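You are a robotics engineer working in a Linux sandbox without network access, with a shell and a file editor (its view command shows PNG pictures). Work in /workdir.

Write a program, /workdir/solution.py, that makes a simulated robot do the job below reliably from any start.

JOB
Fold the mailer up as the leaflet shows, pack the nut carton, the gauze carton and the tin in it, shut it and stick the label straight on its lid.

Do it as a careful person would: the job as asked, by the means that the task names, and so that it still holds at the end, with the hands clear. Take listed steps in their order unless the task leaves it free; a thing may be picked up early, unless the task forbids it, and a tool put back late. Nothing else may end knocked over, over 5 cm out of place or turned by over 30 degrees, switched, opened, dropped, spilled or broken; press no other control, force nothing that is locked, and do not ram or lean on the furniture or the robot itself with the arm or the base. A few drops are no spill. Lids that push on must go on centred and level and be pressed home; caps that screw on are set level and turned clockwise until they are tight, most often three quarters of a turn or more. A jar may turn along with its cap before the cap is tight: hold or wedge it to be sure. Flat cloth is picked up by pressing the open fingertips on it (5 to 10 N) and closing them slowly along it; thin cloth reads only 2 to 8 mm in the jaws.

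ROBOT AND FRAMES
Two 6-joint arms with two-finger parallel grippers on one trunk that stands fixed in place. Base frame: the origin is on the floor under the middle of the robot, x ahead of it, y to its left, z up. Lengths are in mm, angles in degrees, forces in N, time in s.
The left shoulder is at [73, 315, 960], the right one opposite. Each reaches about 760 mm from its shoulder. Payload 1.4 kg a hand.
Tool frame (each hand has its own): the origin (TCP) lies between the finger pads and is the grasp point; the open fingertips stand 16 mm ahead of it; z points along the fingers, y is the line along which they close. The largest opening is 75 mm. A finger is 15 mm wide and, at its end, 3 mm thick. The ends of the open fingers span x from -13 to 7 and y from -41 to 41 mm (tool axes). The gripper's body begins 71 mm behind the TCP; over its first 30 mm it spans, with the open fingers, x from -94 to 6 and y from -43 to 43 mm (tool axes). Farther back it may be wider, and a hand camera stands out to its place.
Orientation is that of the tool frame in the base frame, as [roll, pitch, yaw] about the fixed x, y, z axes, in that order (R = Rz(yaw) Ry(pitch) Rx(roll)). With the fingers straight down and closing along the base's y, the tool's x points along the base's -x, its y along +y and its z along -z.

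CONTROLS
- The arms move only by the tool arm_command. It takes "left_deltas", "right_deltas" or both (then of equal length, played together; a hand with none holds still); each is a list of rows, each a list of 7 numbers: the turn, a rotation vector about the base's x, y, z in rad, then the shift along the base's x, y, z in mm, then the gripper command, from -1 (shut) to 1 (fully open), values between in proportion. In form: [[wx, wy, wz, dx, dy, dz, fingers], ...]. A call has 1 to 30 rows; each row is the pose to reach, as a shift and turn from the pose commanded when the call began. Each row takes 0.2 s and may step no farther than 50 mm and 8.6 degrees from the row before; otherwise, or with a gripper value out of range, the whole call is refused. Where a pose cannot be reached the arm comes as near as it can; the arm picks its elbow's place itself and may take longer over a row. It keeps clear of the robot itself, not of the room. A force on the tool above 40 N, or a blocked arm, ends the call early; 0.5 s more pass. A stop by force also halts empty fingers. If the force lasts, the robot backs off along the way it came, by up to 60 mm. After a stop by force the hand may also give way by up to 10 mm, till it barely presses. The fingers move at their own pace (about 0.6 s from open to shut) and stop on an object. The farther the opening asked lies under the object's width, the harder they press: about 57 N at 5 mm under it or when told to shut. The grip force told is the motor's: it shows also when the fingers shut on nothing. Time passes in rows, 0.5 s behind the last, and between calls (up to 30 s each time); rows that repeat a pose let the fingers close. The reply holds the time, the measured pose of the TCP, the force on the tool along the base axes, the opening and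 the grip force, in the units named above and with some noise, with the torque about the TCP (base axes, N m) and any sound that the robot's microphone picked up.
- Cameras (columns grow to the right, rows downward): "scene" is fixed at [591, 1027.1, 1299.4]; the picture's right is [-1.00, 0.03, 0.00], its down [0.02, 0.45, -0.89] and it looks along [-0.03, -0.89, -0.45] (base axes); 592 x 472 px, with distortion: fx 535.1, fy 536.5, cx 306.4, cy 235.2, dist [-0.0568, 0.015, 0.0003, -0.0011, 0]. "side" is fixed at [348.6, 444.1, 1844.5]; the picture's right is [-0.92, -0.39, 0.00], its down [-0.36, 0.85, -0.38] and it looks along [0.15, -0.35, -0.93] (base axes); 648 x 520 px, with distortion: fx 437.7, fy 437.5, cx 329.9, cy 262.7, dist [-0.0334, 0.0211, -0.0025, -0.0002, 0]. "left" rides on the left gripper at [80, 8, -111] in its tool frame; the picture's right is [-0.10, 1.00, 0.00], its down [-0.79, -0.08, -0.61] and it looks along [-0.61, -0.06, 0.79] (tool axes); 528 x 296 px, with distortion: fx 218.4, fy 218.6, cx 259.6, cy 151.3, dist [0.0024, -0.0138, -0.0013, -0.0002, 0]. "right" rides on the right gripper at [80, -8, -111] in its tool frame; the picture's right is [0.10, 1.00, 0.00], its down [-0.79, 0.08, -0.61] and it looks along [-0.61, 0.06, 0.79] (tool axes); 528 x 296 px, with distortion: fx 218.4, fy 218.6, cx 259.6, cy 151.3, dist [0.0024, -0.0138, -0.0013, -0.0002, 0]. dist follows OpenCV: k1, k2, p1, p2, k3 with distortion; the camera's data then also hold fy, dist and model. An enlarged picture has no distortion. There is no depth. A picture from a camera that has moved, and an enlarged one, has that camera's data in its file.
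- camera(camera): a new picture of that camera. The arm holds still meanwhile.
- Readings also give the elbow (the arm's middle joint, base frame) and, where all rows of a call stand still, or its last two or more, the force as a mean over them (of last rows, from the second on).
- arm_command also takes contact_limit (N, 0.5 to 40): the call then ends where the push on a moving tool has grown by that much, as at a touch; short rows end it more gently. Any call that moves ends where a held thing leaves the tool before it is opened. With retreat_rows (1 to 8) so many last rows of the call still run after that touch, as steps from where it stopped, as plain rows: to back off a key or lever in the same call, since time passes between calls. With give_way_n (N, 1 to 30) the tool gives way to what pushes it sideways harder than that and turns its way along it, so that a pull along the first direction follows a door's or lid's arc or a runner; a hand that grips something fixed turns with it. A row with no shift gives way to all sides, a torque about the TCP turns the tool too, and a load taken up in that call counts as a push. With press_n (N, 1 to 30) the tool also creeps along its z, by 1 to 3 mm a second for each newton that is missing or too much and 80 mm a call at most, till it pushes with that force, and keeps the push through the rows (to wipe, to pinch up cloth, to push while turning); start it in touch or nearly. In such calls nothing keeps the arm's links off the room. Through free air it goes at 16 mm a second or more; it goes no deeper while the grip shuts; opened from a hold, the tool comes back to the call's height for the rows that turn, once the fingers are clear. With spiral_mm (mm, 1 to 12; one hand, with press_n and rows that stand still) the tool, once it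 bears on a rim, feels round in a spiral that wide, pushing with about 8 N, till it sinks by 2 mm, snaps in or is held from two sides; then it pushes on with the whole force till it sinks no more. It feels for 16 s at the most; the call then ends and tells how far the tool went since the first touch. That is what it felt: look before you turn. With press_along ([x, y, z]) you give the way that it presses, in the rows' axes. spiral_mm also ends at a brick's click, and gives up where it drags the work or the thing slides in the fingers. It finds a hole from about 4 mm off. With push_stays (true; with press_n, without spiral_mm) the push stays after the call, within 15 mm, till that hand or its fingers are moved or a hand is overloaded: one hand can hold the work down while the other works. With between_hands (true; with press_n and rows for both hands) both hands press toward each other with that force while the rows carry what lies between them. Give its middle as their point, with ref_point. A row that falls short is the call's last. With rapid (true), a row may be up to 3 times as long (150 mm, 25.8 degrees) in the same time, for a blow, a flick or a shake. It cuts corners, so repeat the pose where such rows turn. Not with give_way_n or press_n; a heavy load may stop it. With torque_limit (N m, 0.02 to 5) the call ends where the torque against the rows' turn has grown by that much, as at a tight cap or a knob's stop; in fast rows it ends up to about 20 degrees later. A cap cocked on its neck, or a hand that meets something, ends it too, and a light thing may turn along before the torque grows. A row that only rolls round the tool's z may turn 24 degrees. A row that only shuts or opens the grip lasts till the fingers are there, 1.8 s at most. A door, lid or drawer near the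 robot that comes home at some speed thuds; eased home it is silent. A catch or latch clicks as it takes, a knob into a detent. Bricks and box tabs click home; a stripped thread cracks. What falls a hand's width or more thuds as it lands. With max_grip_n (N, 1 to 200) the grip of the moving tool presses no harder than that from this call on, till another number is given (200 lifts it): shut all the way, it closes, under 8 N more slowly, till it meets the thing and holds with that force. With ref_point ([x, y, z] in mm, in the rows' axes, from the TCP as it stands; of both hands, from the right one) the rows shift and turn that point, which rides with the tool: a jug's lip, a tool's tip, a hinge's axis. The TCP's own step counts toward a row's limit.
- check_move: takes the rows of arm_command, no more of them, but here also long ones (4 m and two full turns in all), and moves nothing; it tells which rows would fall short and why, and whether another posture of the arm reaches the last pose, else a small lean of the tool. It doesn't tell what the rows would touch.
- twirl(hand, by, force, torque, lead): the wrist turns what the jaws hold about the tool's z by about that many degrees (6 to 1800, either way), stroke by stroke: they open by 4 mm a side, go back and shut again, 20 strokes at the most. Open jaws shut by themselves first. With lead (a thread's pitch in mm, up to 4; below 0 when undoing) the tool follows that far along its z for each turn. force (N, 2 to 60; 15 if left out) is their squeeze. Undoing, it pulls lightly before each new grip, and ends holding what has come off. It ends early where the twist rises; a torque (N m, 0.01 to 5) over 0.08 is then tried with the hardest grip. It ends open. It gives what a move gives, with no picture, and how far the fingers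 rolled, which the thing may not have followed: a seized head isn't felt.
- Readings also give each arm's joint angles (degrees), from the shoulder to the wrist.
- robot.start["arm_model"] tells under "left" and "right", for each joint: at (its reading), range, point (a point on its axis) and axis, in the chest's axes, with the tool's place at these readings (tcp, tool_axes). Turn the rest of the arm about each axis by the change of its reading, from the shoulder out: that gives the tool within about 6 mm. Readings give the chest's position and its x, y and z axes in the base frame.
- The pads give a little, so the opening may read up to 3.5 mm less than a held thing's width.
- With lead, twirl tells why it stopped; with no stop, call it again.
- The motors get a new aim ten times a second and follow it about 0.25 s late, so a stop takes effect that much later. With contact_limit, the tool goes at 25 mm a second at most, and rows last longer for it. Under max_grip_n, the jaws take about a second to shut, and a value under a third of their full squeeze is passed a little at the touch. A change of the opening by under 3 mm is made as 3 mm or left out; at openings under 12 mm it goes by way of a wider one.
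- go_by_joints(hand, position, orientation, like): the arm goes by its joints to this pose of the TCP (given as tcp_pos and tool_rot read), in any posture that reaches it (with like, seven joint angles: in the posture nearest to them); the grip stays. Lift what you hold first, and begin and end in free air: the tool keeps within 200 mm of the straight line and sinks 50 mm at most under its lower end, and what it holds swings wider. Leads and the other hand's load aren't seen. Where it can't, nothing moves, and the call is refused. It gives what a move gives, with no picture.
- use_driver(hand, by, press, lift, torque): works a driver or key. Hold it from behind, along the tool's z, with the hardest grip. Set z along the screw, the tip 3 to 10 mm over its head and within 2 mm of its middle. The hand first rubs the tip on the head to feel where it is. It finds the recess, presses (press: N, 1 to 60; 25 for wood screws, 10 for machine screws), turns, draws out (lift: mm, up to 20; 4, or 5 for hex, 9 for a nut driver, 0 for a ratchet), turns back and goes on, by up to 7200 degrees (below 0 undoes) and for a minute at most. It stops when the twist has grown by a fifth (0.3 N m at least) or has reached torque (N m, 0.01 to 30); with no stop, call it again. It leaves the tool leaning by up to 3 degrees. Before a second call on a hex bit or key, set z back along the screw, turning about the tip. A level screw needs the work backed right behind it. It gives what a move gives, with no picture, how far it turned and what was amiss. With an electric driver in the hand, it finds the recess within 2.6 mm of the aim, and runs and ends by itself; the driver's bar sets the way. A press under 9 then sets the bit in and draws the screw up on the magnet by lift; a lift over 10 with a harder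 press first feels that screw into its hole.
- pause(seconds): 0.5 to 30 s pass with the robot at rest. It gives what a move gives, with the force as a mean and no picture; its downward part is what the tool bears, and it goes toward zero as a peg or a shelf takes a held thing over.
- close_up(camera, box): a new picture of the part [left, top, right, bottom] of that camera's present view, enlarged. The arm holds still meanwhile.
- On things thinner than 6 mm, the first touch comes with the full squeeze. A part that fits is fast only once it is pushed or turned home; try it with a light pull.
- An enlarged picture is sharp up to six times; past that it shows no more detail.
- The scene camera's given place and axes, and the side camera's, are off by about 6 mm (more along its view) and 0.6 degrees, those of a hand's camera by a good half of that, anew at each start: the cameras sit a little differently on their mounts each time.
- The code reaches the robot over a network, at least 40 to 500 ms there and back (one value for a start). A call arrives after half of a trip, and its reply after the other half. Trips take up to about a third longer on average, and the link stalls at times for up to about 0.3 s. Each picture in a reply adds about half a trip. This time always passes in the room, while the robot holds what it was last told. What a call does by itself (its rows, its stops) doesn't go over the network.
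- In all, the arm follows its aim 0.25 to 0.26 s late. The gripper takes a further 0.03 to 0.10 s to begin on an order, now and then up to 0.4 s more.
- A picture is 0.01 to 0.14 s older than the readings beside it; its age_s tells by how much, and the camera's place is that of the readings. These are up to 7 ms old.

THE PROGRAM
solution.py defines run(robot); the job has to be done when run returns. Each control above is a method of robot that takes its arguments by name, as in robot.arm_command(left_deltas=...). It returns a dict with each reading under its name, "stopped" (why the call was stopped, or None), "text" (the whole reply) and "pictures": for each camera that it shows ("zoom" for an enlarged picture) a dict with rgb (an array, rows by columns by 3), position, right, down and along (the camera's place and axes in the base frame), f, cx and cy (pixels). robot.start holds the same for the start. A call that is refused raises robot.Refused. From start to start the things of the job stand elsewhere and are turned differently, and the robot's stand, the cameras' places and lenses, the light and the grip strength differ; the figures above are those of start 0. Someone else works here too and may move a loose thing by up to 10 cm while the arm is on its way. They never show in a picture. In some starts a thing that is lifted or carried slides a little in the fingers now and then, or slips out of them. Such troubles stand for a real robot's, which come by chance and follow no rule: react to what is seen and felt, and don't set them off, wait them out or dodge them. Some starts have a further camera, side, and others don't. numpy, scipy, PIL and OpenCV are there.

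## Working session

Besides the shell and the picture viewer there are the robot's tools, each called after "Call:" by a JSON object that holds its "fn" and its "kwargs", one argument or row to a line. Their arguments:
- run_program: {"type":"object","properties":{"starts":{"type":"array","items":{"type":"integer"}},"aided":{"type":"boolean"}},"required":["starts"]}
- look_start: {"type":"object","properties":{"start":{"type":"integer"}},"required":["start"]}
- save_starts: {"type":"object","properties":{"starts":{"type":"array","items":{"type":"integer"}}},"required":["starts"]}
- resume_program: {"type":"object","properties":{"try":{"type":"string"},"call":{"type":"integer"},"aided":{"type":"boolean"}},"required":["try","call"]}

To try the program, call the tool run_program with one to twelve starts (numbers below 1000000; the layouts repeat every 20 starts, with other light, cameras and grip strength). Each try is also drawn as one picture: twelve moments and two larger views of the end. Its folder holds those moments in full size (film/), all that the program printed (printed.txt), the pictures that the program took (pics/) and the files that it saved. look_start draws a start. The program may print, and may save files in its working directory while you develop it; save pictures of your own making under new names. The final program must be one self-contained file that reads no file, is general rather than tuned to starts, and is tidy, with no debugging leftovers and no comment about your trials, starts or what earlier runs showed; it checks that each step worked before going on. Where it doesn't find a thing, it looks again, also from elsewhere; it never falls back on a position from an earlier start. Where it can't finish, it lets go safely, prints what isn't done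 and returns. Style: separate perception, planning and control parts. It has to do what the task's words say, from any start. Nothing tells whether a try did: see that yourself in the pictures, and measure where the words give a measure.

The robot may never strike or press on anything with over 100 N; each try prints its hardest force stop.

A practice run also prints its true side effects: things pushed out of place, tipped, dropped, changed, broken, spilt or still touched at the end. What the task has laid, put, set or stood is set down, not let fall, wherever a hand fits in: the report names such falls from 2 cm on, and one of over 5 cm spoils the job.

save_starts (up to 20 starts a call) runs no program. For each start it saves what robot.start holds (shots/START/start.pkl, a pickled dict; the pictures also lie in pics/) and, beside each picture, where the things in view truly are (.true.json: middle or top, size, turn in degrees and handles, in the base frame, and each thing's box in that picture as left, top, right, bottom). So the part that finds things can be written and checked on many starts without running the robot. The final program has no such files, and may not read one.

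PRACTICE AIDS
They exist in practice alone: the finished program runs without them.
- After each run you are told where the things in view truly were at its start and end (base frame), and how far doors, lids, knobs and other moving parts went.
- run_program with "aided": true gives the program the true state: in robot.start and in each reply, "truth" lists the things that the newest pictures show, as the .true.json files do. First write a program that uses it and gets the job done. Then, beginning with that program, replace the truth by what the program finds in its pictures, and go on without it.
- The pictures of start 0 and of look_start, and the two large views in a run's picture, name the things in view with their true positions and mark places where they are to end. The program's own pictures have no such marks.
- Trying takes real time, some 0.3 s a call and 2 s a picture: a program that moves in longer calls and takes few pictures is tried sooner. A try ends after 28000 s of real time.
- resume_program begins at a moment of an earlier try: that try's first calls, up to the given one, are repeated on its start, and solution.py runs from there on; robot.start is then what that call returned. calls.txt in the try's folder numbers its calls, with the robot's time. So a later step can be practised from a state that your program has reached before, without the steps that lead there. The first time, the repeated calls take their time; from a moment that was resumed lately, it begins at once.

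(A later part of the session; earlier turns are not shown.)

Call:
{"fn": "resume_program", "kwargs": {
  "try": "050_start1",
  "call": 235,
  "aided": true
}}

```text
start 1: the program ran to its end; ended at 631 s after 5 calls; force stops 0; side effects: parcel lid is still touched; parcel right dust is still touched; parcel left inner is still touched; picture: runs/052_start1/film.png
truly, at the start (base frame, mm): mailer middle [404.0, -60.0, 741.0], turned -97.0 degrees; nut carton middle [609.0, 330.0, 758.0], turned 74.0 degrees; mailer inside top [408.0, -60.0, 743.0], turned -97.0 degrees; gauze carton middle [537.0, 351.0, 758.0], turned 74.0 degrees; tin middle [462.0, 372.0, 758.0], turned 74.0 degrees; label middle [484.0, -322.0, 815.0], turned -72.0 degrees; mailer right inner wall middle [379.0, -259.0, 741.0], turned to 0.0 degrees (shut 90.0, open 0.0); mailer right wall top middle [384.0, -222.0, 741.0], turned to 0.0 degrees (shut 90.0, open 0.0); label feeder middle [522.0, -309.0, 777.0], turned -72.0 degrees; mailer right outer wall middle [388.0, -183.0, 741.0], turned to -0.0 degrees (shut 90.0, open 0.0); mailer right front ear middle [303.0, -157.0, 741.0], turned to -0.0 degrees (shut 90.0, open 0.0); mailer right back ear middle [478.0, -179.0, 741.0], turned to 0.0 degrees (shut 90.0, open 0.0); order parts board middle [537.0, 351.0, 745.0], turned 74.0 degrees; mailer right lid wing middle [567.0, -184.0, 741.0], turned to 0.0 degrees (shut 90.0, open 0.0); mailer front wall middle [315.0, -49.0, 741.0], turned to 0.0 degrees (shut 90.0, open 0.0)
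truly, at the end (base frame, mm): mailer middle [394.0, -2.0, 741.0], turned -95.0 degrees; nut carton middle [609.0, 330.0, 758.0], turned 74.0 degrees; mailer inside top [398.0, -2.0, 743.0], turned -95.0 degrees; gauze carton middle [537.0, 351.0, 758.0], turned 74.0 degrees; tin middle [462.0, 372.0, 758.0], turned 74.0 degrees; label middle [484.0, -322.0, 815.0], turned -72.0 degrees; mailer left outer wall middle [402.0, 87.0, 777.0], turned to 89.1 degrees (shut 90.0, open 0.0); mailer left inner wall middle [400.0, 67.0, 780.0], turned to 64.8 degrees (shut 90.0, open 0.0); mailer left front ear middle [368.0, 86.0, 778.0], turned to 89.5 degrees (shut 90.0, open 0.0); mailer left wall top middle [401.0, 84.0, 812.0], turned to 93.5 degrees (shut 90.0, open 0.0); mailer left back ear middle [434.0, 80.0, 778.0], turned to 89.4 degrees (shut 90.0, open 0.0); mailer right lid wing middle [446.0, -110.0, 864.0], turned to 0.7 degrees (shut 90.0, open 0.0); mailer lid middle [456.0, -7.0, 865.0], turned to 2.7 degrees (shut 90.0, open 0.0); mailer tuck flap middle [459.0, -8.0, 949.0], turned to 1.2 degrees (shut 90.0, open 0.0); mailer front wall middle [337.0, 3.0, 777.0], turned to 84.4 degrees (shut 90.0, open 0.0); mailer left lid wing middle [465.0, 96.0, 864.0], turned to 0.0 degrees (shut 90.0, open 0.0)
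truly, parts that move: mailer right inner wall turns from 90 (shut) to 0 (open) degrees: 0 at the start, 0 to 0 on the way, 0 at the end; mailer right wall top turns from 90 (shut) to 0 (open) degrees: 0 at the start, 0 to 0 on the way, 0 at the end; mailer right outer wall turns from 90 (shut) to 0 (open) degrees: -0 at the start, -0 to 0.2 on the way, 0.2 at the end; mailer right front ear turns from 90 (shut) to 0 (open) degrees: -0 at the start, -0.8 to -0 on the way, -0.8 at the end; mailer right back ear turns from 90 (shut) to 0 (open) degrees: 0 at the start, -1.3 to 0 on the way, -1.3 at the end; mailer right lid wing turns from 90 (shut) to 0 (open) degrees: 0 at the start, 0 to 0.7 on the way, 0.7 at the end; mailer front wall turns from 90 (shut) to 0 (open) degrees: 0 at the start, 0 to 84.4 on the way, 84.4 at the end; mailer lid turns from 90 (shut) to 0 (open) degrees: 2.5 at the start, 2.5 to 2.7 on the way, 2.7 at the end
plan 0s z[ 0.3  0.4 -0.9] x[-0.  -0.9 -0.4] g0 z[-0.   0.6 -0.8] x[-0.  -0.8 -0.6] g50
roll l[-81.9 -7.2 33.9] e[-1.2 -3.2 -1.9] F[2. 1. 4.] M[-1. -5. 1.] 0 0 oL=89 iL=65 feL=90 tL=94 beL=89 lid=3 F=84
EXC AttributeError("Can't get local object 'tools.<locals>.wait'") [('run', 1600), ('checkpoint', 1508)]
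```

```bash
cd /workdir && sed -i "s/('robot','world','reply','cameras')/('robot','world','reply','cameras','wait')/" src/dev.py && ./mk.sh 050 ready < /tmp/e.py && ./fk.sh
```

```text
resume 050_start1 call ['235', '608.2'] 608.2
plan 0s z[ 0.3  0.4 -0.9] x[-0.  -0.9 -0.4] g0 z[-0.   0.6 -0.8] x[-0.  -0.8 -0.6] g50
calls 10 sim 37.5 cpu 0.4214048385620117
```

Call:
{"fn": "resume_program", "kwargs": {
  "try": "050_start1",
  "call": 235,
  "aided": true
}}

```text
start 1: the program ran to its end; ended at 647 s after 11 calls; force stops 0; side effects: parcel lid is still touched; parcel right dust is still touched; parcel left inner is still touched; picture: runs/053_start1/film.png
truly, at the start (base frame, mm): mailer middle [404.0, -60.0, 741.0], turned -97.0 degrees; nut carton middle [609.0, 330.0, 758.0], turned 74.0 degrees; mailer inside top [408.0, -60.0, 743.0], turned -97.0 degrees; gauze carton middle [537.0, 351.0, 758.0], turned 74.0 degrees; tin middle [462.0, 372.0, 758.0], turned 74.0 degrees; label middle [484.0, -322.0, 815.0], turned -72.0 degrees; mailer right inner wall middle [379.0, -259.0, 741.0], turned to 0.0 degrees (shut 90.0, open 0.0); mailer right wall top middle [384.0, -222.0, 741.0], turned to 0.0 degrees (shut 90.0, open 0.0); label feeder middle [522.0, -309.0, 777.0], turned -72.0 degrees; mailer right outer wall middle [388.0, -183.0, 741.0], turned to -0.0 degrees (shut 90.0, open 0.0); mailer right front ear middle [303.0, -157.0, 741.0], turned to -0.0 degrees (shut 90.0, open 0.0); mailer right back ear middle [478.0, -179.0, 741.0], turned to 0.0 degrees (shut 90.0, open 0.0); order parts board middle [537.0, 351.0, 745.0], turned 74.0 degrees; mailer right lid wing middle [567.0, -184.0, 741.0], turned to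 0.0 degrees (shut 90.0, open 0.0); mailer front wall middle [315.0, -49.0, 741.0], turned to 0.0 degrees (shut 90.0, open 0.0)
truly, at the end (base frame, mm): mailer middle [394.0, -2.0, 741.0], turned -95.0 degrees; nut carton middle [609.0, 330.0, 758.0], turned 74.0 degrees; mailer inside top [398.0, -2.0, 743.0], turned -95.0 degrees; gauze carton middle [537.0, 351.0, 758.0], turned 74.0 degrees; tin middle [462.0, 372.0, 758.0], turned 74.0 degrees; label middle [484.0, -322.0, 815.0], turned -72.0 degrees; mailer left outer wall middle [402.0, 87.0, 777.0], turned to 89.2 degrees (shut 90.0, open 0.0); mailer left inner wall middle [401.0, 70.0, 779.0], turned to 71.5 degrees (shut 90.0, open 0.0); mailer left front ear middle [369.0, 86.0, 778.0], turned to 89.4 degrees (shut 90.0, open 0.0); mailer left wall top middle [402.0, 84.0, 812.0], turned to 92.1 degrees (shut 90.0, open 0.0); mailer left back ear middle [435.0, 80.0, 778.0], turned to 89.4 degrees (shut 90.0, open 0.0); mailer right lid wing middle [446.0, -110.0, 864.0], turned to 0.7 degrees (shut 90.0, open 0.0); mailer lid middle [456.0, -8.0, 865.0], turned to 2.9 degrees (shut 90.0, open 0.0); mailer tuck flap middle [459.0, -8.0, 949.0], turned to 1.2 degrees (shut 90.0, open 0.0); mailer front wall middle [337.0, 4.0, 776.0], turned to 84.3 degrees (shut 90.0, open 0.0); mailer back wall middle [451.0, -7.0, 777.0], turned to 84.8 degrees (shut 90.0, open 0.0)
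truly, parts that move: mailer right inner wall turns from 90 (shut) to 0 (open) degrees: 0 at the start, 0 to 0 on the way, 0 at the end; mailer right wall top turns from 90 (shut) to 0 (open) degrees: 0 at the start, 0 to 0 on the way, 0 at the end; mailer right outer wall turns from 90 (shut) to 0 (open) degrees: -0 at the start, -0 to 0.2 on the way, 0.2 at the end; mailer right front ear turns from 90 (shut) to 0 (open) degrees: -0 at the start, -0.8 to -0 on the way, -0.8 at the end; mailer right back ear turns from 90 (shut) to 0 (open) degrees: 0 at the start, -1.3 to 0 on the way, -1.3 at the end; mailer right lid wing turns from 90 (shut) to 0 (open) degrees: 0 at the start, 0 to 0.7 on the way, 0.7 at the end; mailer front wall turns from 90 (shut) to 0 (open) degrees: 0 at the start, 0 to 84.5 on the way, 84.3 at the end; mailer lid turns from 90 (shut) to 0 (open) degrees: 2.5 at the start, 2.5 to 2.9 on the way, 2.9 at the end
plan 0s z[ 0.3  0.4 -0.9] x[-0.  -0.9 -0.4] g0 z[-0.   0.6 -0.8] x[-0.  -0.8 -0.6] g50
roll l[-82.8 -7. 33.7] e[-0.3 -3.4 -1.7] F[2. 1. 4.] M[-1. -5. 1.] 0 0 oL=89 iL=66 feL=90 tL=93 beL=89 lid=3 F=84
g 19.8 l[-80.4 -8.9 36.6] e[-4.4 -1.6 0.4] F[3. 3. -3.] M[-1. -6. 2.] 0 0 iL=71 oL=89 tL=93 feL=89 beL=89 lid=3 F=84
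g 19.1 4.7 l[-80.5 -8.6 36.4] e[-4.3 -1.9 -4.4] F[1. -3. 8.] M[-1. -5. 1.] 0 0 iL=72 oL=89 tL=92 feL=89 beL=89 lid=3 F=84
g 19.5 5.3 l[-80.4 -8.3 35.7] e[-4.4 -2.1 -8.7] F[-1. -4. 10.] M[-1. -5. 1.] 0 0 iL=72 oL=89 tL=92 feL=89 beL=89 lid=3 F=84
g 19.8 7.5 l[-80. -6.9 33.8] e[-4.8 -3.5 -11.8] F[-1. -5. 13.] M[-1. -5. 1.] 0 0 iL=73 oL=89 feL=89 tL=92 beL=89 lid=3 F=84
g 20.5 7.2 l[-79.8 -4.7 30.7] e[-5. -5.7 -13.7] F[-1. -7. 14.] M[-1. -5. 1.] 0 0 iL=73 oL=89 feL=89 tL=92 beL=89 lid=3 F=84 B=85
open l[-79.8 -5.5 19.5] e[-5. -4.9 -2.5] F[1. -0. 2.] M[-1. -5. 1.] 0 0 oL=89 iL=72 feL=89 tL=92 beL=89 lid=3 F=84 B=85
```

```bash
cd /workdir && cat /tmp/s.py - > /tmp/e.py <<'E'
@guarded
def run(robot):
    w,r,j=setup(robot);ck,look=tools(w,r,j);h='left'
    P=r.extra[0];Q=frame(p=-12*UP)@P
    def t(): j.trace(f'g {r.opening(h)} {r.reply["left_finger_force"]}',h)
    r.move({h:[Goal(Q,34)]},speed=3,dwell=3,max_grip_n=14);t()
    for dz,g in ((1,24),(2,20),(3,17),(4,14),(4,10.5),(-4,10.5),(0,0)):
        r.move({h:[Goal(frame(p=dz*UP)@Q,g)]},speed=10,dwell=4);t()
    r.move({h:[Goal(Q,40)]},dwell=6);t()
    r.checkpoint('open')
E
./mk.sh 053 down < /tmp/e.py && ./fk.sh
```

```text
resume 053_start1 call ['240', '631.0'] 631.0
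calls 9 sim 16.799999999999997 cpu 0.07970237731933594
```

Call:
{"fn": "resume_program", "kwargs": {
  "try": "053_start1",
  "call": 240,
  "aided": true
}}

```text
start 1: the program ran to its end; ended at 649 s after 10 calls; force stops 0; side effects: parcel lid is still touched; parcel right dust is still touched; parcel left inner is still touched; picture: runs/054_start1/film.png
truly, at the start (base frame, mm): mailer middle [404.0, -60.0, 741.0], turned -97.0 degrees; nut carton middle [609.0, 330.0, 758.0], turned 74.0 degrees; mailer inside top [408.0, -60.0, 743.0], turned -97.0 degrees; gauze carton middle [537.0, 351.0, 758.0], turned 74.0 degrees; tin middle [462.0, 372.0, 758.0], turned 74.0 degrees; label middle [484.0, -322.0, 815.0], turned -72.0 degrees; mailer right inner wall middle [379.0, -259.0, 741.0], turned to 0.0 degrees (shut 90.0, open 0.0); mailer right wall top middle [384.0, -222.0, 741.0], turned to 0.0 degrees (shut 90.0, open 0.0); label feeder middle [522.0, -309.0, 777.0], turned -72.0 degrees; mailer right outer wall middle [388.0, -183.0, 741.0], turned to -0.0 degrees (shut 90.0, open 0.0); mailer right front ear middle [303.0, -157.0, 741.0], turned to -0.0 degrees (shut 90.0, open 0.0); mailer right back ear middle [478.0, -179.0, 741.0], turned to 0.0 degrees (shut 90.0, open 0.0); order parts board middle [537.0, 351.0, 745.0], turned 74.0 degrees; mailer right lid wing middle [567.0, -184.0, 741.0], turned to 0.0 degrees (shut 90.0, open 0.0); mailer front wall middle [315.0, -49.0, 741.0], turned to 0.0 degrees (shut 90.0, open 0.0)
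truly, at the end (base frame, mm): mailer middle [394.0, -2.0, 741.0], turned -95.0 degrees; nut carton middle [609.0, 330.0, 758.0], turned 74.0 degrees; mailer inside top [398.0, -2.0, 743.0], turned -95.0 degrees; gauze carton middle [537.0, 351.0, 758.0], turned 74.0 degrees; tin middle [462.0, 372.0, 758.0], turned 74.0 degrees; label middle [484.0, -322.0, 815.0], turned -72.0 degrees; mailer left outer wall middle [402.0, 87.0, 777.0], turned to 88.8 degrees (shut 90.0, open 0.0); mailer left inner wall middle [400.0, 68.0, 781.0], turned to 75.5 degrees (shut 90.0, open 0.0); mailer left front ear middle [368.0, 86.0, 778.0], turned to 89.3 degrees (shut 90.0, open 0.0); mailer left wall top middle [402.0, 84.0, 813.0], turned to 84.3 degrees (shut 90.0, open 0.0); mailer left back ear middle [435.0, 80.0, 778.0], turned to 89.3 degrees (shut 90.0, open 0.0); mailer right lid wing middle [446.0, -110.0, 864.0], turned to 0.7 degrees (shut 90.0, open 0.0); mailer lid middle [456.0, -7.0, 865.0], turned to 2.9 degrees (shut 90.0, open 0.0); mailer tuck flap middle [459.0, -8.0, 949.0], turned to 1.2 degrees (shut 90.0, open 0.0); mailer front wall middle [336.0, 4.0, 776.0], turned to 84.2 degrees (shut 90.0, open 0.0); mailer back wall middle [451.0, -7.0, 777.0], turned to 84.7 degrees (shut 90.0, open 0.0)
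truly, parts that move: mailer right inner wall turns from 90 (shut) to 0 (open) degrees: 0 at the start, 0 to 0 on the way, 0 at the end; mailer right wall top turns from 90 (shut) to 0 (open) degrees: 0 at the start, 0 to 0 on the way, 0 at the end; mailer right outer wall turns from 90 (shut) to 0 (open) degrees: -0 at the start, -0 to 0.2 on the way, 0.2 at the end; mailer right front ear turns from 90 (shut) to 0 (open) degrees: -0 at the start, -0.8 to -0 on the way, -0.8 at the end; mailer right back ear turns from 90 (shut) to 0 (open) degrees: 0 at the start, -1.3 to 0 on the way, -1.3 at the end; mailer right lid wing turns from 90 (shut) to 0 (open) degrees: 0 at the start, 0 to 0.7 on the way, 0.7 at the end; mailer front wall turns from 90 (shut) to 0 (open) degrees: 0 at the start, 0 to 84.5 on the way, 84.2 at the end; mailer lid turns from 90 (shut) to 0 (open) degrees: 2.5 at the start, 2.5 to 2.9 on the way, 2.9 at the end
g 34.6 0.2 l[-79.2 -7.1 21.5] e[-5.6 -3.4 -1.5] F[1. -0. 3.] M[-1. -5. 1.] 0 0 oL=89 iL=67 feL=89 tL=93 beL=89 lid=3 F=84 B=85
g 23.4 1.1 l[-78.5 -7.6 23.7] e[-6.3 -2.8 -2.7] F[3. 2. -2.] M[-1. -5. 2.] 0 0 iL=72 oL=89 feL=89 tL=92 beL=89 lid=3 F=84 B=85
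g 22.1 9.6 l[-78.6 -7.8 23.9] e[-6.2 -2.6 -1.9] F[2. 2. -1.] M[-1. -5. 2.] 0 0 iL=74 oL=89 feL=89 tL=90 beL=89 lid=3 F=84 B=85
g 22.1 8.5 l[-78.9 -8.3 23.7] e[-5.9 -2.1 -0.7] F[3. 2. -2.] M[-1. -5. 2.] 0 0 iL=75 oL=89 feL=89 tL=90 beL=89 lid=3 F=84 B=85
g 20.8 9.4 l[-79.3 -8.4 24.3] e[-5.5 -2. -0.3] F[1. 0. -2.] M[-1. -6. 2.] 0 0 iL=81 oL=89 feL=89 tL=86 beL=89 lid=3 F=84 B=85
g 20.5 9.2 l[-79.3 -8.4 24.3] e[-5.5 -2. -0.3] F[1. 0. -2.] M[-1. -6. 2.] 0 0 iL=81 oL=89 feL=89 tL=86 beL=89 lid=3 F=84 B=85
g 20.5 8.3 l[-79.7 -7.9 23.7] e[-5.1 -2.6 -7.7] F[-0. -3. 9.] M[-1. -5. 1.] 0 0 iL=81 oL=89 feL=89 tL=86 beL=89 lid=3 F=84 B=85
g 19.8 13.0 l[-79.6 -7.4 24.2] e[-5.2 -3. -4.2] F[0. -3. 9.] M[-1. -5. 1.] 0 0 iL=84 oL=89 feL=89 tL=84 beL=89 lid=3 F=84 B=85
g 39.9 0.5 l[-81. -8.8 20.8] e[-3.8 -1.6 -0.8] F[1. -1. 3.] M[-1. -5. 1.] 0 0 oL=89 iL=76 feL=89 tL=84 beL=89 lid=3 F=84 B=85
```

```bash
cd /workdir && sed -i 's/max_grip_n=14/max_grip_n=200/; s/((1,24),(2,20),(3,17),(4,14),(4,10.5),(-4,10.5),(0,0))/((2,20),(3,16),(4,12.5),(4,9.3),(-4,9.3),(-10,9.3))/' /tmp/e.py && ./mk.sh 053 down < /tmp/e.py && ./fk.sh
```

```text
resume 053_start1 call ['240', '631.0'] 631.0
calls 8 sim 15.099999999999998 cpu 0.07143020629882812
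```

Call:
{"fn": "resume_program", "kwargs": {
  "try": "053_start1",
  "call": 240,
  "aided": true
}}

```text
start 1: the program ran to its end; ended at 646 s after 9 calls; force stops 0; side effects: parcel lid is still touched; parcel right dust is still touched; picture: runs/055_start1/film.png
truly, at the start (base frame, mm): mailer middle [404.0, -60.0, 741.0], turned -97.0 degrees; nut carton middle [609.0, 330.0, 758.0], turned 74.0 degrees; mailer inside top [408.0, -60.0, 743.0], turned -97.0 degrees; gauze carton middle [537.0, 351.0, 758.0], turned 74.0 degrees; tin middle [462.0, 372.0, 758.0], turned 74.0 degrees; label middle [484.0, -322.0, 815.0], turned -72.0 degrees; mailer right inner wall middle [379.0, -259.0, 741.0], turned to 0.0 degrees (shut 90.0, open 0.0); mailer right wall top middle [384.0, -222.0, 741.0], turned to 0.0 degrees (shut 90.0, open 0.0); label feeder middle [522.0, -309.0, 777.0], turned -72.0 degrees; mailer right outer wall middle [388.0, -183.0, 741.0], turned to -0.0 degrees (shut 90.0, open 0.0); mailer right front ear middle [303.0, -157.0, 741.0], turned to -0.0 degrees (shut 90.0, open 0.0); mailer right back ear middle [478.0, -179.0, 741.0], turned to 0.0 degrees (shut 90.0, open 0.0); order parts board middle [537.0, 351.0, 745.0], turned 74.0 degrees; mailer right lid wing middle [567.0, -184.0, 741.0], turned to 0.0 degrees (shut 90.0, open 0.0); mailer front wall middle [315.0, -49.0, 741.0], turned to 0.0 degrees (shut 90.0, open 0.0)
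truly, at the end (base frame, mm): mailer middle [394.0, -1.0, 742.0], turned -95.0 degrees; nut carton middle [609.0, 330.0, 758.0], turned 74.0 degrees; mailer inside top [398.0, -2.0, 743.0], turned -95.0 degrees; gauze carton middle [537.0, 351.0, 758.0], turned 74.0 degrees; tin middle [462.0, 372.0, 758.0], turned 74.0 degrees; label middle [484.0, -322.0, 815.0], turned -72.0 degrees; mailer left front ear middle [371.0, 86.0, 777.0], turned to 89.6 degrees (shut 90.0, open 0.0); mailer left outer wall middle [403.0, 87.0, 777.0], turned to 89.7 degrees (shut 90.0, open 0.0); mailer left inner wall middle [402.0, 80.0, 779.0], turned to 99.3 degrees (shut 90.0, open 0.0); mailer left wall top middle [402.0, 83.0, 813.0], turned to 80.0 degrees (shut 90.0, open 0.0); mailer left back ear middle [434.0, 80.0, 777.0], turned to 89.5 degrees (shut 90.0, open 0.0); mailer right lid wing middle [445.0, -110.0, 864.0], turned to 0.7 degrees (shut 90.0, open 0.0); mailer lid middle [455.0, -7.0, 865.0], turned to 0.3 degrees (shut 90.0, open 0.0); mailer tuck flap middle [458.0, -7.0, 949.0], turned to 1.2 degrees (shut 90.0, open 0.0); mailer front wall middle [340.0, 3.0, 777.0], turned to 87.8 degrees (shut 90.0, open 0.0); mailer back wall middle [450.0, -6.0, 777.0], turned to 87.2 degrees (shut 90.0, open 0.0)
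truly, parts that move: mailer right inner wall turns from 90 (shut) to 0 (open) degrees: 0 at the start, 0 to 0 on the way, 0 at the end; mailer right wall top turns from 90 (shut) to 0 (open) degrees: 0 at the start, 0 to 0 on the way, 0 at the end; mailer right outer wall turns from 90 (shut) to 0 (open) degrees: -0 at the start, -0 to -0 on the way, -0 at the end; mailer right front ear turns from 90 (shut) to 0 (open) degrees: -0 at the start, -0 to -0 on the way, -0 at the end; mailer right back ear turns from 90 (shut) to 0 (open) degrees: 0 at the start, 0 to 0 on the way, 0 at the end; mailer right lid wing turns from 90 (shut) to 0 (open) degrees: 0 at the start, 0 to 0.7 on the way, 0.7 at the end; mailer front wall turns from 90 (shut) to 0 (open) degrees: 0 at the start, 0 to 87.8 on the way, 87.8 at the end; mailer left outer wall turns from 90 (shut) to 0 (open) degrees: 89.1 at the start, 89.1 to 90.1 on the way, 89.7 at the end
g 34.6 0.2 l[-79.2 -7.1 21.5] e[-5.6 -3.4 -1.5] F[1. -0. 3.] M[-1. -5. 1.] 0 0 oL=89 iL=67 feL=89 tL=93 beL=89 lid=3 F=84 B=85
g 20.8 9.6 l[-79.3 -8. 22.2] e[-5.5 -2.5 -0.2] F[3. 3. 0.] M[-1. -6. 2.] 0 0 iL=82 oL=89 feL=89 tL=85 beL=89 lid=3 F=84 B=85
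   ! stopped in row 3 (left hand): the held thing left the tool; the commanded pose is now the measured one
g 15.5 9.1 l[-83.7 -8.5 22.8] e[0. 0. 0.] F[1. 1. -4.] M[-1. -6. 2.] 0 0 iL=98 oL=89 feL=89 tL=74 beL=89 lid=3 F=84 B=85
g 12.9 6.7 l[-83.7 -9. 24.3] e[-1.1 -1.4 -0.3] F[-0. -0. -3.] M[-2. -7. 3.] 0 0 iL=105 oL=90 feL=90 tL=70 beL=90 lid=3 F=84 B=85
   ! stopped in row 3 (left hand): the held thing left the tool; the commanded pose is now the measured one
g 9.9 8.9 l[-85.2 -9.4 24.5] e[0. 0. 0.] F[2. 3. -3.] M[-2. -6. 2.] 0 0 iL=110 oL=90 feL=90 tL=69 beL=90 lid=2 F=84 B=85
   ! stopped in row 4 (left hand): the held thing left the tool; the commanded pose is now the measured one
g 9.2 5.8 l[-84.3 -7.7 23.6] e[0. 0. 0.] F[-1. -2. 7.] M[-2. -5. 1.] 0 0 iL=101 oL=90 feL=90 tL=79 beL=90 lid=2 F=84 B=85
   ! heard: click, click
g 9.2 6.0 l[-84.6 -6. 18.4] e[-0.2 -4.4 -8.4] F[-1. -3. 9.] M[-1. -5. 1.] 0 0 oL=90 iL=100 feL=90 tL=80 beL=90 F=88 B=86
g 40.3 0.1 l[-84.5 -12.8 19.3] e[-0.3 2.4 0.7] F[2. 2. -2.] M[-1. -5. 2.] 0 0 feL=90 oL=90 iL=99 tL=80 beL=90 F=88 B=87
```

```bash
cd /workdir
python3 - <<'E'
s=open('src/plan.py').read()
a=s.index("            middle = frame(p=(k * 84.8");b=s.index("        return [goal] if total > now")
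s=s[:a]+'''            middle = frame(p=G[:3, :3] @ ((k * 84.8, 0, 21) - apply(inverse(G) @ pose, TIP) * (1, 0, 1))) @ pose
            return [goal] + [Goal(middle @ frame(p=-back * UP), 34, folds=dict.fromkeys(folds, 90), touch=goal.touch)
                             for back in (0, 90)]
'''+s[b:]
s=s.replace("np.arange(105, 256, 15)]","np.linspace(105, 250, 11)]")
open('src/plan.py','w').write(s)
s=open('src/ctl.py').read()
s=s.replace('''    def regain(''','''    def grip(self, hand, gap, force=200):
        """Move only the fingers. Returns the opening at which they end."""
        self._send({hand: [(self.aimed[hand], gap, self.heading[hand])] * 3}, max_grip_n=force)
        return self.opening(hand)

    def regain(''')
s=s.replace('''    def after_call(self):
        pass
''','''    def after_call(self):
        for line in self.reply['text'].splitlines():
            if line.startswith('heard:'):
                self.sounds += [sound.strip() for sound in line[6:].split(',')]
''')
open('src/ctl.py','w').write(s)
s=open('src/dev.py').read()
s=s.replace("    def after_call(s):\n","    def after_call(s):\n        Rig.after_call(s)\n")
open('src/dev.py','w').write(s)
s=open('src/job.py').read()
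a=s.index('    def roll(')
s=s[:a]+'''    def roll(self, hand, tag):
        rig, work = self.rig, self.plan(hand, rolling(self.world, tag))
        self.travel(hand, work[0])
        for i in range(1, len(work) - 1, 4):
            rig.move({hand: work[i:min(i + 4, len(work) - 1)]}, speed=5)
            self.trace('roll', hand)
        rig.sounds.clear()
        for gap, force in (9.3, 10), (8.3, 16), (7.5, 25):
            rig.grip(hand, gap)
            self.trace(f'pinch {rig.opening(hand)}', hand)
            rig.move({hand: [Goal(work[-2].pose, gap, -force * UP)]}, dwell=4)
            self.trace(f'press {rig.opening(hand)}', hand)
            if rig.sounds.count('click') >= 2:
                break
            rig.move({hand: [Goal(work[-2].pose, 16)]}, dwell=3)
        rig.move({hand: [Goal(work[-2].pose, 16)]}, dwell=3)
        for name in work[-1].folds:
            self.world.expect(name, 90, 3)
'''
open('src/job.py','w').write(s)
E
cat /tmp/s.py - > /tmp/e.py <<'E'
@guarded
def run(robot):
    w,r,j=setup(robot);ck,look=tools(w,r,j);h='left'
    j.park('left');j.tip('right','L',48);j.roll(h,'L');r.snap();r.grip(h,50);j.trace('open',h)
E
./mk.sh 049 tipped < /tmp/e.py && ./fk.sh
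```

```text
resume 049_start1 call ['190', '502.5'] 502.5
plan 0s z[ 0.2  0.5 -0.9] x[ 0.  -0.9 -0.5] g0 z[-0.   0.4 -0.9] x[ 0.  -0.9 -0.4] g57
calls 22 sim 80.19999999999999 cpu 0.6087040901184082
```

Call:
{"fn": "resume_program", "kwargs": {
  "try": "049_start1",
  "call": 190,
  "aided": true
}}

```text
start 1: the program ran to its end; ended at 583 s after 26 calls; force stops 0; side effects: parcel front is still touched; parcel left inner is still touched; picture: runs/056_start1/film.png
truly, at the start (base frame, mm): mailer middle [404.0, -60.0, 741.0], turned -97.0 degrees; nut carton middle [609.0, 330.0, 758.0], turned 74.0 degrees; mailer inside top [408.0, -60.0, 743.0], turned -97.0 degrees; gauze carton middle [537.0, 351.0, 758.0], turned 74.0 degrees; tin middle [462.0, 372.0, 758.0], turned 74.0 degrees; label middle [484.0, -322.0, 815.0], turned -72.0 degrees; mailer right inner wall middle [379.0, -259.0, 741.0], turned to 0.0 degrees (shut 90.0, open 0.0); mailer right wall top middle [384.0, -222.0, 741.0], turned to 0.0 degrees (shut 90.0, open 0.0); label feeder middle [522.0, -309.0, 777.0], turned -72.0 degrees; mailer right outer wall middle [388.0, -183.0, 741.0], turned to -0.0 degrees (shut 90.0, open 0.0); mailer right front ear middle [303.0, -157.0, 741.0], turned to -0.0 degrees (shut 90.0, open 0.0); mailer right back ear middle [478.0, -179.0, 741.0], turned to 0.0 degrees (shut 90.0, open 0.0); order parts board middle [537.0, 351.0, 745.0], turned 74.0 degrees; mailer right lid wing middle [567.0, -184.0, 741.0], turned to 0.0 degrees (shut 90.0, open 0.0); mailer front wall middle [315.0, -49.0, 741.0], turned to 0.0 degrees (shut 90.0, open 0.0)
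truly, at the end (base frame, mm): mailer middle [378.0, 5.0, 744.0], turned -93.0 degrees; nut carton middle [609.0, 330.0, 758.0], turned 74.0 degrees; mailer inside top [382.0, 5.0, 745.0], turned -93.0 degrees; gauze carton middle [537.0, 351.0, 758.0], turned 74.0 degrees; tin middle [462.0, 372.0, 758.0], turned 74.0 degrees; label middle [484.0, -322.0, 815.0], turned -72.0 degrees; mailer left outer wall middle [383.0, 93.0, 781.0], turned to 88.6 degrees (shut 90.0, open 0.0); mailer left inner wall middle [382.0, 72.0, 790.0], turned to 105.2 degrees (shut 90.0, open 0.0); mailer left front ear middle [352.0, 91.0, 780.0], turned to 89.9 degrees (shut 90.0, open 0.0); mailer left wall top middle [384.0, 91.0, 818.0], turned to 47.4 degrees (shut 90.0, open 0.0); mailer front wall middle [324.0, 7.0, 780.0], turned to 88.4 degrees (shut 90.0, open 0.0); mailer left back ear middle [430.0, 87.0, 785.0], turned to 88.8 degrees (shut 90.0, open 0.0); mailer right front ear middle [319.0, -102.0, 777.0], turned to 0.1 degrees (shut 90.0, open 0.0); mailer right outer wall middle [373.0, -119.0, 743.0], turned to 1.0 degrees (shut 90.0, open 0.0); mailer back wall middle [448.0, 1.0, 775.0], turned to 64.7 degrees (shut 90.0, open 0.0); mailer right wall top middle [371.0, -158.0, 743.0], turned to 0.8 degrees (shut 90.0, open 0.0)
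truly, parts that move: mailer right inner wall turns from 90 (shut) to 0 (open) degrees: 0 at the start, 0 to 0 on the way, -0 at the end; mailer right wall top turns from 90 (shut) to 0 (open) degrees: 0 at the start, 0 to 1 on the way, 0.8 at the end; mailer right outer wall turns from 90 (shut) to 0 (open) degrees: -0 at the start, -0 to 2.7 on the way, 1 at the end; mailer right front ear turns from 90 (shut) to 0 (open) degrees: -0 at the start, -0 to 0.1 on the way, 0.1 at the end; mailer right back ear turns from 90 (shut) to 0 (open) degrees: 0 at the start, -13.4 to 0.7 on the way, -1.4 at the end; mailer right lid wing turns from 90 (shut) to 0 (open) degrees: 0 at the start, 0 to 1 on the way, 0.9 at the end; mailer front wall turns from 90 (shut) to 0 (open) degrees: 0 at the start, 0 to 105 on the way, 88.4 at the end; mailer left front ear turns from 90 (shut) to 0 (open) degrees: 0 at the start, 0 to 154.3 on the way, 89.9 at the end
tip r[-70.6 -32.5 110.9] e[36.5 -21.3 10.6] F[7. -4. 0.] M[-72. 21. 57.] -4 39 F=85 feL=92 B=64 oL=39
plan 0s z[ 0.2  0.5 -0.9] x[ 0.  -0.9 -0.5] g0 z[-0.   0.3 -0.9] x[ 0.  -0.9 -0.3] g57
roll l[-193.1 -9.7 74.4] e[2.3 -6.9 -5.5] F[-3. -0. -1.] M[-1. -2. 1.] -0 0 iL=8 F=90 tL=8 oL=36 feL=92 beL=58 B=64
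roll l[-92.2 -12.5 116.7] e[-0.5 1.4 2.8] F[-3. -3. -1.] M[-1. -2. 1.] -0 0 iL=7 F=90 tL=7 oL=85 feL=92 beL=87 B=64
roll l[-94.1 -5.3 83. ] e[-3.7 3.1 2.5] F[-1. 0. 3.] M[-1. -2. 1.] -0 0 iL=14 tL=48 F=90 oL=90 feL=92 beL=90 B=64
roll l[-71.7 -9. 53.9] e[1.3 -0.4 1.9] F[-1. -2. 2.] M[-1. -2. 1.] -0 0 iL=56 tL=66 oL=85 feL=92 F=90 beL=87 B=64
roll l[-78.5 -9.9 21.3] e[-6.3 -0.7 -1.7] F[2. 0. 3.] M[-1. -2. 1.] -0 0 iL=96 oL=89 feL=92 tL=64 F=90 beL=89 B=64
   ! stopped in row 3 (left hand): the held thing left the tool; the commanded pose is now the measured one
pinch 9.2 l[-84.1 -9.7 20.5] e[0. 0. 0.] F[-0. -1. 4.] M[-1. -2. 1.] -0 0 oL=90 iL=121 feL=90 tL=58 F=90 beL=90 B=64
   ! stopped in row 1 (left hand): the held thing left the tool; the commanded pose is now the measured one
press 9.2 l[-83.8 -9.9 20.5] e[0. 0. 0.] F[-0. -1. 3.] M[-1. -2. 1.] -0 0 oL=90 iL=121 feL=90 tL=58 F=90 beL=90 B=64
pinch 8.6 l[-84.6 -10. 19.7] e[-0.2 -0.6 -0.1] F[1. -1. 2.] M[-2. -2. 2.] 1 0 oL=90 iL=122 feL=90 tL=58 F=90 beL=90 B=64
press 8.6 l[-86. -11.3 18. ] e[1.2 0.7 1.6] F[1. 1. 20.] M[-2. -2. 2.] 1 0 oL=90 iL=121 feL=90 tL=58 F=90 beL=90 B=64
pinch 8.9 l[-91.8 -20.9 11.5] e[7. 10.2 8.1] F[1. 2. 0.] M[-10. -4. 4.] 2 1 feL=90 oL=90 iL=122 F=90 tL=57 beL=90 B=64
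press 8.9 l[-89.9 -21.8 5.7] e[5.1 11.2 13.9] F[1. 0. 10.] M[-6. -3. 2.] 2 1 feL=90 oL=90 iL=122 F=90 tL=58 beL=90 B=64
open l[-84. -7.8 21.2] e[-0.8 -2.9 -1.6] F[0. -1. -2.] M[-10. -0. 4.] 1 1 oL=89 iL=105 feL=90 tL=47 F=88 beL=89 B=65
```

```bash
cd /workdir
python3 - <<'E'
s=open('src/ctl.py').read()
s=s.replace('''                for h in [h for h in steps if self.reply['stopped'] or h + ' hand out of reach' in self.reply['text']]:
                    self.adrift.add(h)
''','''                for h in [h for h in steps if self.reply['stopped'] or h + ' hand out of reach' in self.reply['text']]:
                    if not self.lost_hold():
                        self.adrift.add(h)
''')
s=s.replace('''    def after_call(''','''    def lost_hold(self):
        return 'left the tool' in self.reply['text']

    def after_call(''')
s=s.replace('''        self._send({hand: [(self.aimed[hand], gap, self.heading[hand])] * 3}, max_grip_n=force)
''','''        for _ in range(3):
            if self._send({hand: [(self.aimed[hand], gap, self.heading[hand])] * (8 if gap == 0 else 3)}, max_grip_n=force):
                break
''')
open('src/ctl.py','w').write(s)
s=open('src/job.py').read()
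s=s.replace('''            rig.move({hand: [Goal(work[-2].pose, gap, -force * UP)]}, dwell=4)
''','''            any(rig.move({hand: [Goal(work[-2].pose, gap, -force * UP)]}, dwell=4) for _ in range(3))
''')
s=s.replace('''    def ear(self''','''    def shift(self, hand, place):
        """Carry the gripped mailer to this place."""
        rig, start = self.rig, self.world.ground
        poses = [blend(start, place, s) @ inverse(start) @ rig.goal[hand] for s in np.linspace(0, 1, 5)]
        rig.move({hand: [frame(p=6 * UP) @ P for P in poses] + [poses[-1], Goal(poses[-1], 0, -8 * UP)]}, speed=10)
        self.world.may_have_slid(4, 2, place)

    def ear(self''')
s=s.replace("        self.world.expect('outer' + tag, 0.5 * angle, 8)","        self.world.expect('outer' + tag, 0.48 * angle, 5)")
open('src/job.py','w').write(s)
s=open('src/dev.py').read()
s=s.replace("s.ncall<6","s.ncall<16").replace(".replace('approached as far as the arm can','')",".replace('approached as far as the arm can','').replace('; the commanded pose is now the measured one','')")
s=s.replace("def plan(s,hand,stroke):","def plan(s,hand,stroke,*a):").replace("Job.plan(s,hand,stroke)","Job.plan(s,hand,stroke,*a)")
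open('src/dev.py','w').write(s)
E
sed -i 's/del r.wait;r.checkpoint(n);r.wait=wait/r.checkpoint(n)/' /tmp/s.py
cat /tmp/s.py - > /tmp/e.py <<'E'
@guarded
def run(robot):
    w,r,j=setup(robot);ck,look=tools(w,r,j);h='left';r.adrift.clear()
    for n in ('front','back','outerL','topL','innerL','front_earL','back_earL'): w.expect(n,89,2)
    w.expect('lid',0,2)
    j.release('right');print(r.grip(h,0,30));j.park('right')
    j.shift(h,flat_frame(385,110,-92));look('right');ck('moved')
    j.ear('right','back_earR',150);j.ear('right','front_earR',148);look('right');ck('ears')
    j.park('right');j.tip(h,'R',48);look('right');ck('tipped')
    j.roll('right','R');r.grip('right',40);r.move({'right':[r.goal['right']@frame(p=-90*UP)]},speed=10);look('right');r.snap();ck('box')
E
./mk.sh 055 open < /tmp/e.py && ./fk.sh
```

```text
resume 055_start1 call ['249', '646.1'] 646.1
0.0
plan 2s z[-0.5  0.2 -0.8] x[-0.8 -0.4  0.4] g0 z[-0.3  0.7 -0.6] x[-0.4 -0.7 -0.6] g0
plan 0s z[-0.4 -0.  -0.9] x[ 0.9 -0.  -0.4] g0 z[-0.8  0.  -0.7] x[ 0.7 -0.  -0.8] g0
   the right hand gets no farther than stage 14 of its stroke 18
   alone z [-0.1  0.7 -0.7] x [-0.  -0.7 -0.7] [68.7 -4.8 64.1]
  why right z [-0.   0.7 -0.7] x [-0.  -0.7 -0.7] [joint,self,room,arms] [45. 16. 13.  5.] at [0 0 0 0] of 1 q [ 58.6  34.8 107.8   8.6 130.5  49.7]
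     gap 57 {}
  why right z [-0.   0.7 -0.7] x [-0.  -0.7 -0.7] [joint,self,room,arms] [50. 20. 16. -1.] at [0 0 0 0] of 1 q [ 56.5  35.4 103.3  15.9 125.   50.4]
     gap 57 {}
EXC Failed('no clear pose for the right hand') [('run', 1631), ('roll', 1464), ('plan', 1551), ('plan', 1427), ('_why', 1570), ('_why', 1565), ('choose', 817)]
calls 23 sim 119.2 cpu 4.655617952346802
```

```bash
cd /workdir && sed -i "s/('front', 50, -90, 35)/('front', 42, -92, 35)/" src/plan.py && python3 - <<'E'
s=open('/tmp/e.py').read()
s=s.replace("j.release('right');print(r.grip(h,0,30));j.park('right')","j.release('left');j.release('right');look('right');j.grasp(h,'front',[dict(front=88),dict(roll=48,outerR=48,front_earR=90,back_earR=90)])")
open('/tmp/e.py','w').write(s)
E
./mk.sh 055 open < /tmp/e.py && ./fk.sh
```

```text
resume 055_start1 call ['249', '646.1'] 646.1
plan 0s z[ 0.6  0.  -0.8] x[-0.8  0.  -0.6] g36 z[ 0.6  0.  -0.8] x[-0.8  0.  -0.6] g36
plan 2s z[-0.5  0.2 -0.8] x[-0.8 -0.4  0.4] g0 z[-0.3  0.7 -0.6] x[-0.4 -0.7 -0.6] g0
plan 0s z[-0.4 -0.  -0.9] x[ 0.9 -0.  -0.4] g0 z[-0.8  0.  -0.7] x[ 0.7 -0.  -0.8] g0
   the right hand gets no farther than stage 17 of its stroke 18
   alone z [-0.   0.7 -0.7] x [-0.  -0.7 -0.7] [76.8 -6.7 41.7]
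  why right z [-0.   0.5 -0.9] x [-0.  -0.9 -0.5] [joint,self,room,arms] [49. 21. -1. 19.] at [2 2 1 1] of 3 q [ 56.5  27.8 100.3  35.  115.4  54.6]
     gap 34 {'lid': (7, -1), 'wingR': (3, -1)}
  why right z [ 0.   0.6 -0.8] x [ 0.  -0.8 -0.6] [joint,self,room,arms] [54. -1. -2. -1.] at [2 2 1 2] of 3 q [ 59.9  25.9 106.3  28.8 121.4  56.5]
     gap 34 {'front': (8, -2)}
EXC Failed('no clear pose for the right hand') [('run', 1631), ('roll', 1464), ('plan', 1551), ('plan', 1427), ('_why', 1570), ('_why', 1565), ('choose', 817)]
calls 32 sim 137.70000000000002 cpu 5.056506156921387
```

```bash
cd /workdir && sed -i "s/(k \* 84.8, 0, 21)/(k * 84.8, 0, 28)/" src/plan.py && ./mk.sh 055 open < /tmp/e.py && ./fk.sh | tail -5
```

```text
resume 055_start1 call ['249', '646.1'] 646.1
plan 0s z[ 0.6  0.  -0.8] x[-0.8  0.  -0.6] g36 z[ 0.6  0.  -0.8] x[-0.8  0.  -0.6] g36
plan 2s z[-0.5  0.2 -0.8] x[-0.8 -0.4  0.4] g0 z[-0.3  0.7 -0.6] x[-0.4 -0.7 -0.6] g0
plan 0s z[-0.4 -0.  -0.9] x[ 0.9 -0.  -0.4] g0 z[-0.8  0.  -0.7] x[ 0.7 -0.  -0.8] g0
plan 0s z[-0.3  0.3 -0.9] x[ 0.  -0.9 -0.3] g0 z[-0.   0.7 -0.7] x[-0.  -0.7 -0.7] g57
calls 52 sim 196.80000000000004 cpu 3.381638526916504
```

Call:
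{"fn": "resume_program", "kwargs": {
  "try": "055_start1",
  "call": 249,
  "aided": true
}}

```text
start 1: the program ran to its end; ended at 694 s after 22 calls; force stops 0; side effects: parcel front is still touched; picture: runs/057_start1/film.png
truly, at the start (base frame, mm): mailer middle [404.0, -60.0, 741.0], turned -97.0 degrees; nut carton middle [609.0, 330.0, 758.0], turned 74.0 degrees; mailer inside top [408.0, -60.0, 743.0], turned -97.0 degrees; gauze carton middle [537.0, 351.0, 758.0], turned 74.0 degrees; tin middle [462.0, 372.0, 758.0], turned 74.0 degrees; label middle [484.0, -322.0, 815.0], turned -72.0 degrees; mailer right inner wall middle [379.0, -259.0, 741.0], turned to 0.0 degrees (shut 90.0, open 0.0); mailer right wall top middle [384.0, -222.0, 741.0], turned to 0.0 degrees (shut 90.0, open 0.0); label feeder middle [522.0, -309.0, 777.0], turned -72.0 degrees; mailer right outer wall middle [388.0, -183.0, 741.0], turned to -0.0 degrees (shut 90.0, open 0.0); mailer right front ear middle [303.0, -157.0, 741.0], turned to -0.0 degrees (shut 90.0, open 0.0); mailer right back ear middle [478.0, -179.0, 741.0], turned to 0.0 degrees (shut 90.0, open 0.0); order parts board middle [537.0, 351.0, 745.0], turned 74.0 degrees; mailer right lid wing middle [567.0, -184.0, 741.0], turned to 0.0 degrees (shut 90.0, open 0.0); mailer front wall middle [315.0, -49.0, 741.0], turned to 0.0 degrees (shut 90.0, open 0.0)
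truly, at the end (base frame, mm): mailer middle [370.0, 90.0, 823.0], turned -95.0 degrees; nut carton middle [609.0, 330.0, 758.0], turned 74.0 degrees; mailer inside top [374.0, 91.0, 824.0], turned -95.0 degrees; gauze carton middle [537.0, 351.0, 758.0], turned 74.0 degrees; tin middle [462.0, 372.0, 758.0], turned 74.0 degrees; label middle [484.0, -322.0, 815.0], turned -72.0 degrees; mailer left front ear middle [343.0, 155.0, 757.0], turned to 89.5 degrees (shut 90.0, open 0.0); mailer front wall middle [316.0, 125.0, 836.0], turned to 88.4 degrees (shut 90.0, open 0.0); mailer left wall top middle [376.0, 187.0, 771.0], turned to 93.3 degrees (shut 90.0, open 0.0); mailer left inner wall middle [374.0, 153.0, 761.0], turned to 86.2 degrees (shut 90.0, open 0.0); mailer left outer wall middle [374.0, 156.0, 755.0], turned to 89.6 degrees (shut 90.0, open 0.0); mailer right inner wall middle [363.0, 16.0, 1011.0], turned to 1.1 degrees (shut 90.0, open 0.0); mailer left back ear middle [405.0, 152.0, 758.0], turned to 89.5 degrees (shut 90.0, open 0.0); mailer right wall top middle [364.0, 29.0, 975.0], turned to 1.2 degrees (shut 90.0, open 0.0); mailer back wall middle [426.0, 120.0, 838.0], turned to 88.3 degrees (shut 90.0, open 0.0); mailer left lid wing middle [436.0, 239.0, 775.0], turned to -0.0 degrees (shut 90.0, open 0.0)
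truly, parts that move: mailer right inner wall turns from 90 (shut) to 0 (open) degrees: 0 at the start, 0 to 1.1 on the way, 1.1 at the end; mailer right wall top turns from 90 (shut) to 0 (open) degrees: 0 at the start, 0 to 1.4 on the way, 1.2 at the end; mailer right outer wall turns from 90 (shut) to 0 (open) degrees: -0 at the start, -0 to -0 on the way, -0 at the end; mailer right front ear turns from 90 (shut) to 0 (open) degrees: -0 at the start, -0.8 to -0 on the way, -0.8 at the end; mailer right back ear turns from 90 (shut) to 0 (open) degrees: 0 at the start, 0 to 0 on the way, 0 at the end; mailer right lid wing turns from 90 (shut) to 0 (open) degrees: 0 at the start, 0 to 0.7 on the way, 0.7 at the end; mailer front wall turns from 90 (shut) to 0 (open) degrees: 0 at the start, 0 to 88.4 on the way, 88.4 at the end; mailer left outer wall turns from 90 (shut) to 0 (open) degrees: 89.1 at the start, 89.1 to 90.4 on the way, 89.6 at the end
look M[-18. 13. 1.] -1 0 feL=90 tL=80 F=88 iL=99 oL=90 beL=90 B=88
   saw [418.   11.5 -96.2] F=87 B=87 tuck=2 feL=90 beL=90 oL=89 tL=80 iL=99 beR=-2
plan 0s z[ 0.6  0.  -0.8] x[-0.8  0.  -0.6] g36 z[ 0.6  0.  -0.8] x[-0.8  0.  -0.6] g36
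grip 2.3 l[-44.9 -56.6 37.3] e[-0.6 0.2 -2. ] F[0. 2. -0.] M[23. -11. 84.] -8 67 feL=90 F=88 tL=93 iL=86 oL=90 beL=90 B=88
look M[21. -14. 83.] -3 68 feL=90 F=88 tL=93 iL=86 oL=90 beL=90 B=88
   saw [335.   92.9 -94.1] tilt=70 F=89 B=88 feL=90 beL=90 oL=90 tL=93 iL=86 beR=-2 oR=-2
   the right hand gets no farther than stage 0 of its stroke 15
EXC Failed('no clear pose for the right hand') [('run', 1629), ('ear', 1452), ('plan', 1551), ('plan', 1427), ('_why', 1570), ('_why', 1565), ('choose', 817)]
```

```bash
cd /workdir && python3 - <<'E'
from lib import *
import glob
fs=sorted(glob.glob('runs/057*/film/*'));print(len(fs),fs[:3])
sheet([cv2.imread(f)[...,::-1] for f in fs[:12]],cols=4,size=(400,300))
E
cat > film.sh <<'E'
#!/bin/bash
cd /workdir; python3 - $1 <<'P'
from lib import *
import glob,sys
fs=sorted(glob.glob(f'runs/{sys.argv[1]}*/film/*'))
sheet([cv2.imread(f)[...,::-1] for f in fs[:12]],cols=4,size=(400,300))
P
E
chmod +x film.sh
```

```text
12 ['runs/057_start1/film/00_630s.png', 'runs/057_start1/film/01_630s.png', 'runs/057_start1/film/02_630s.png']
```

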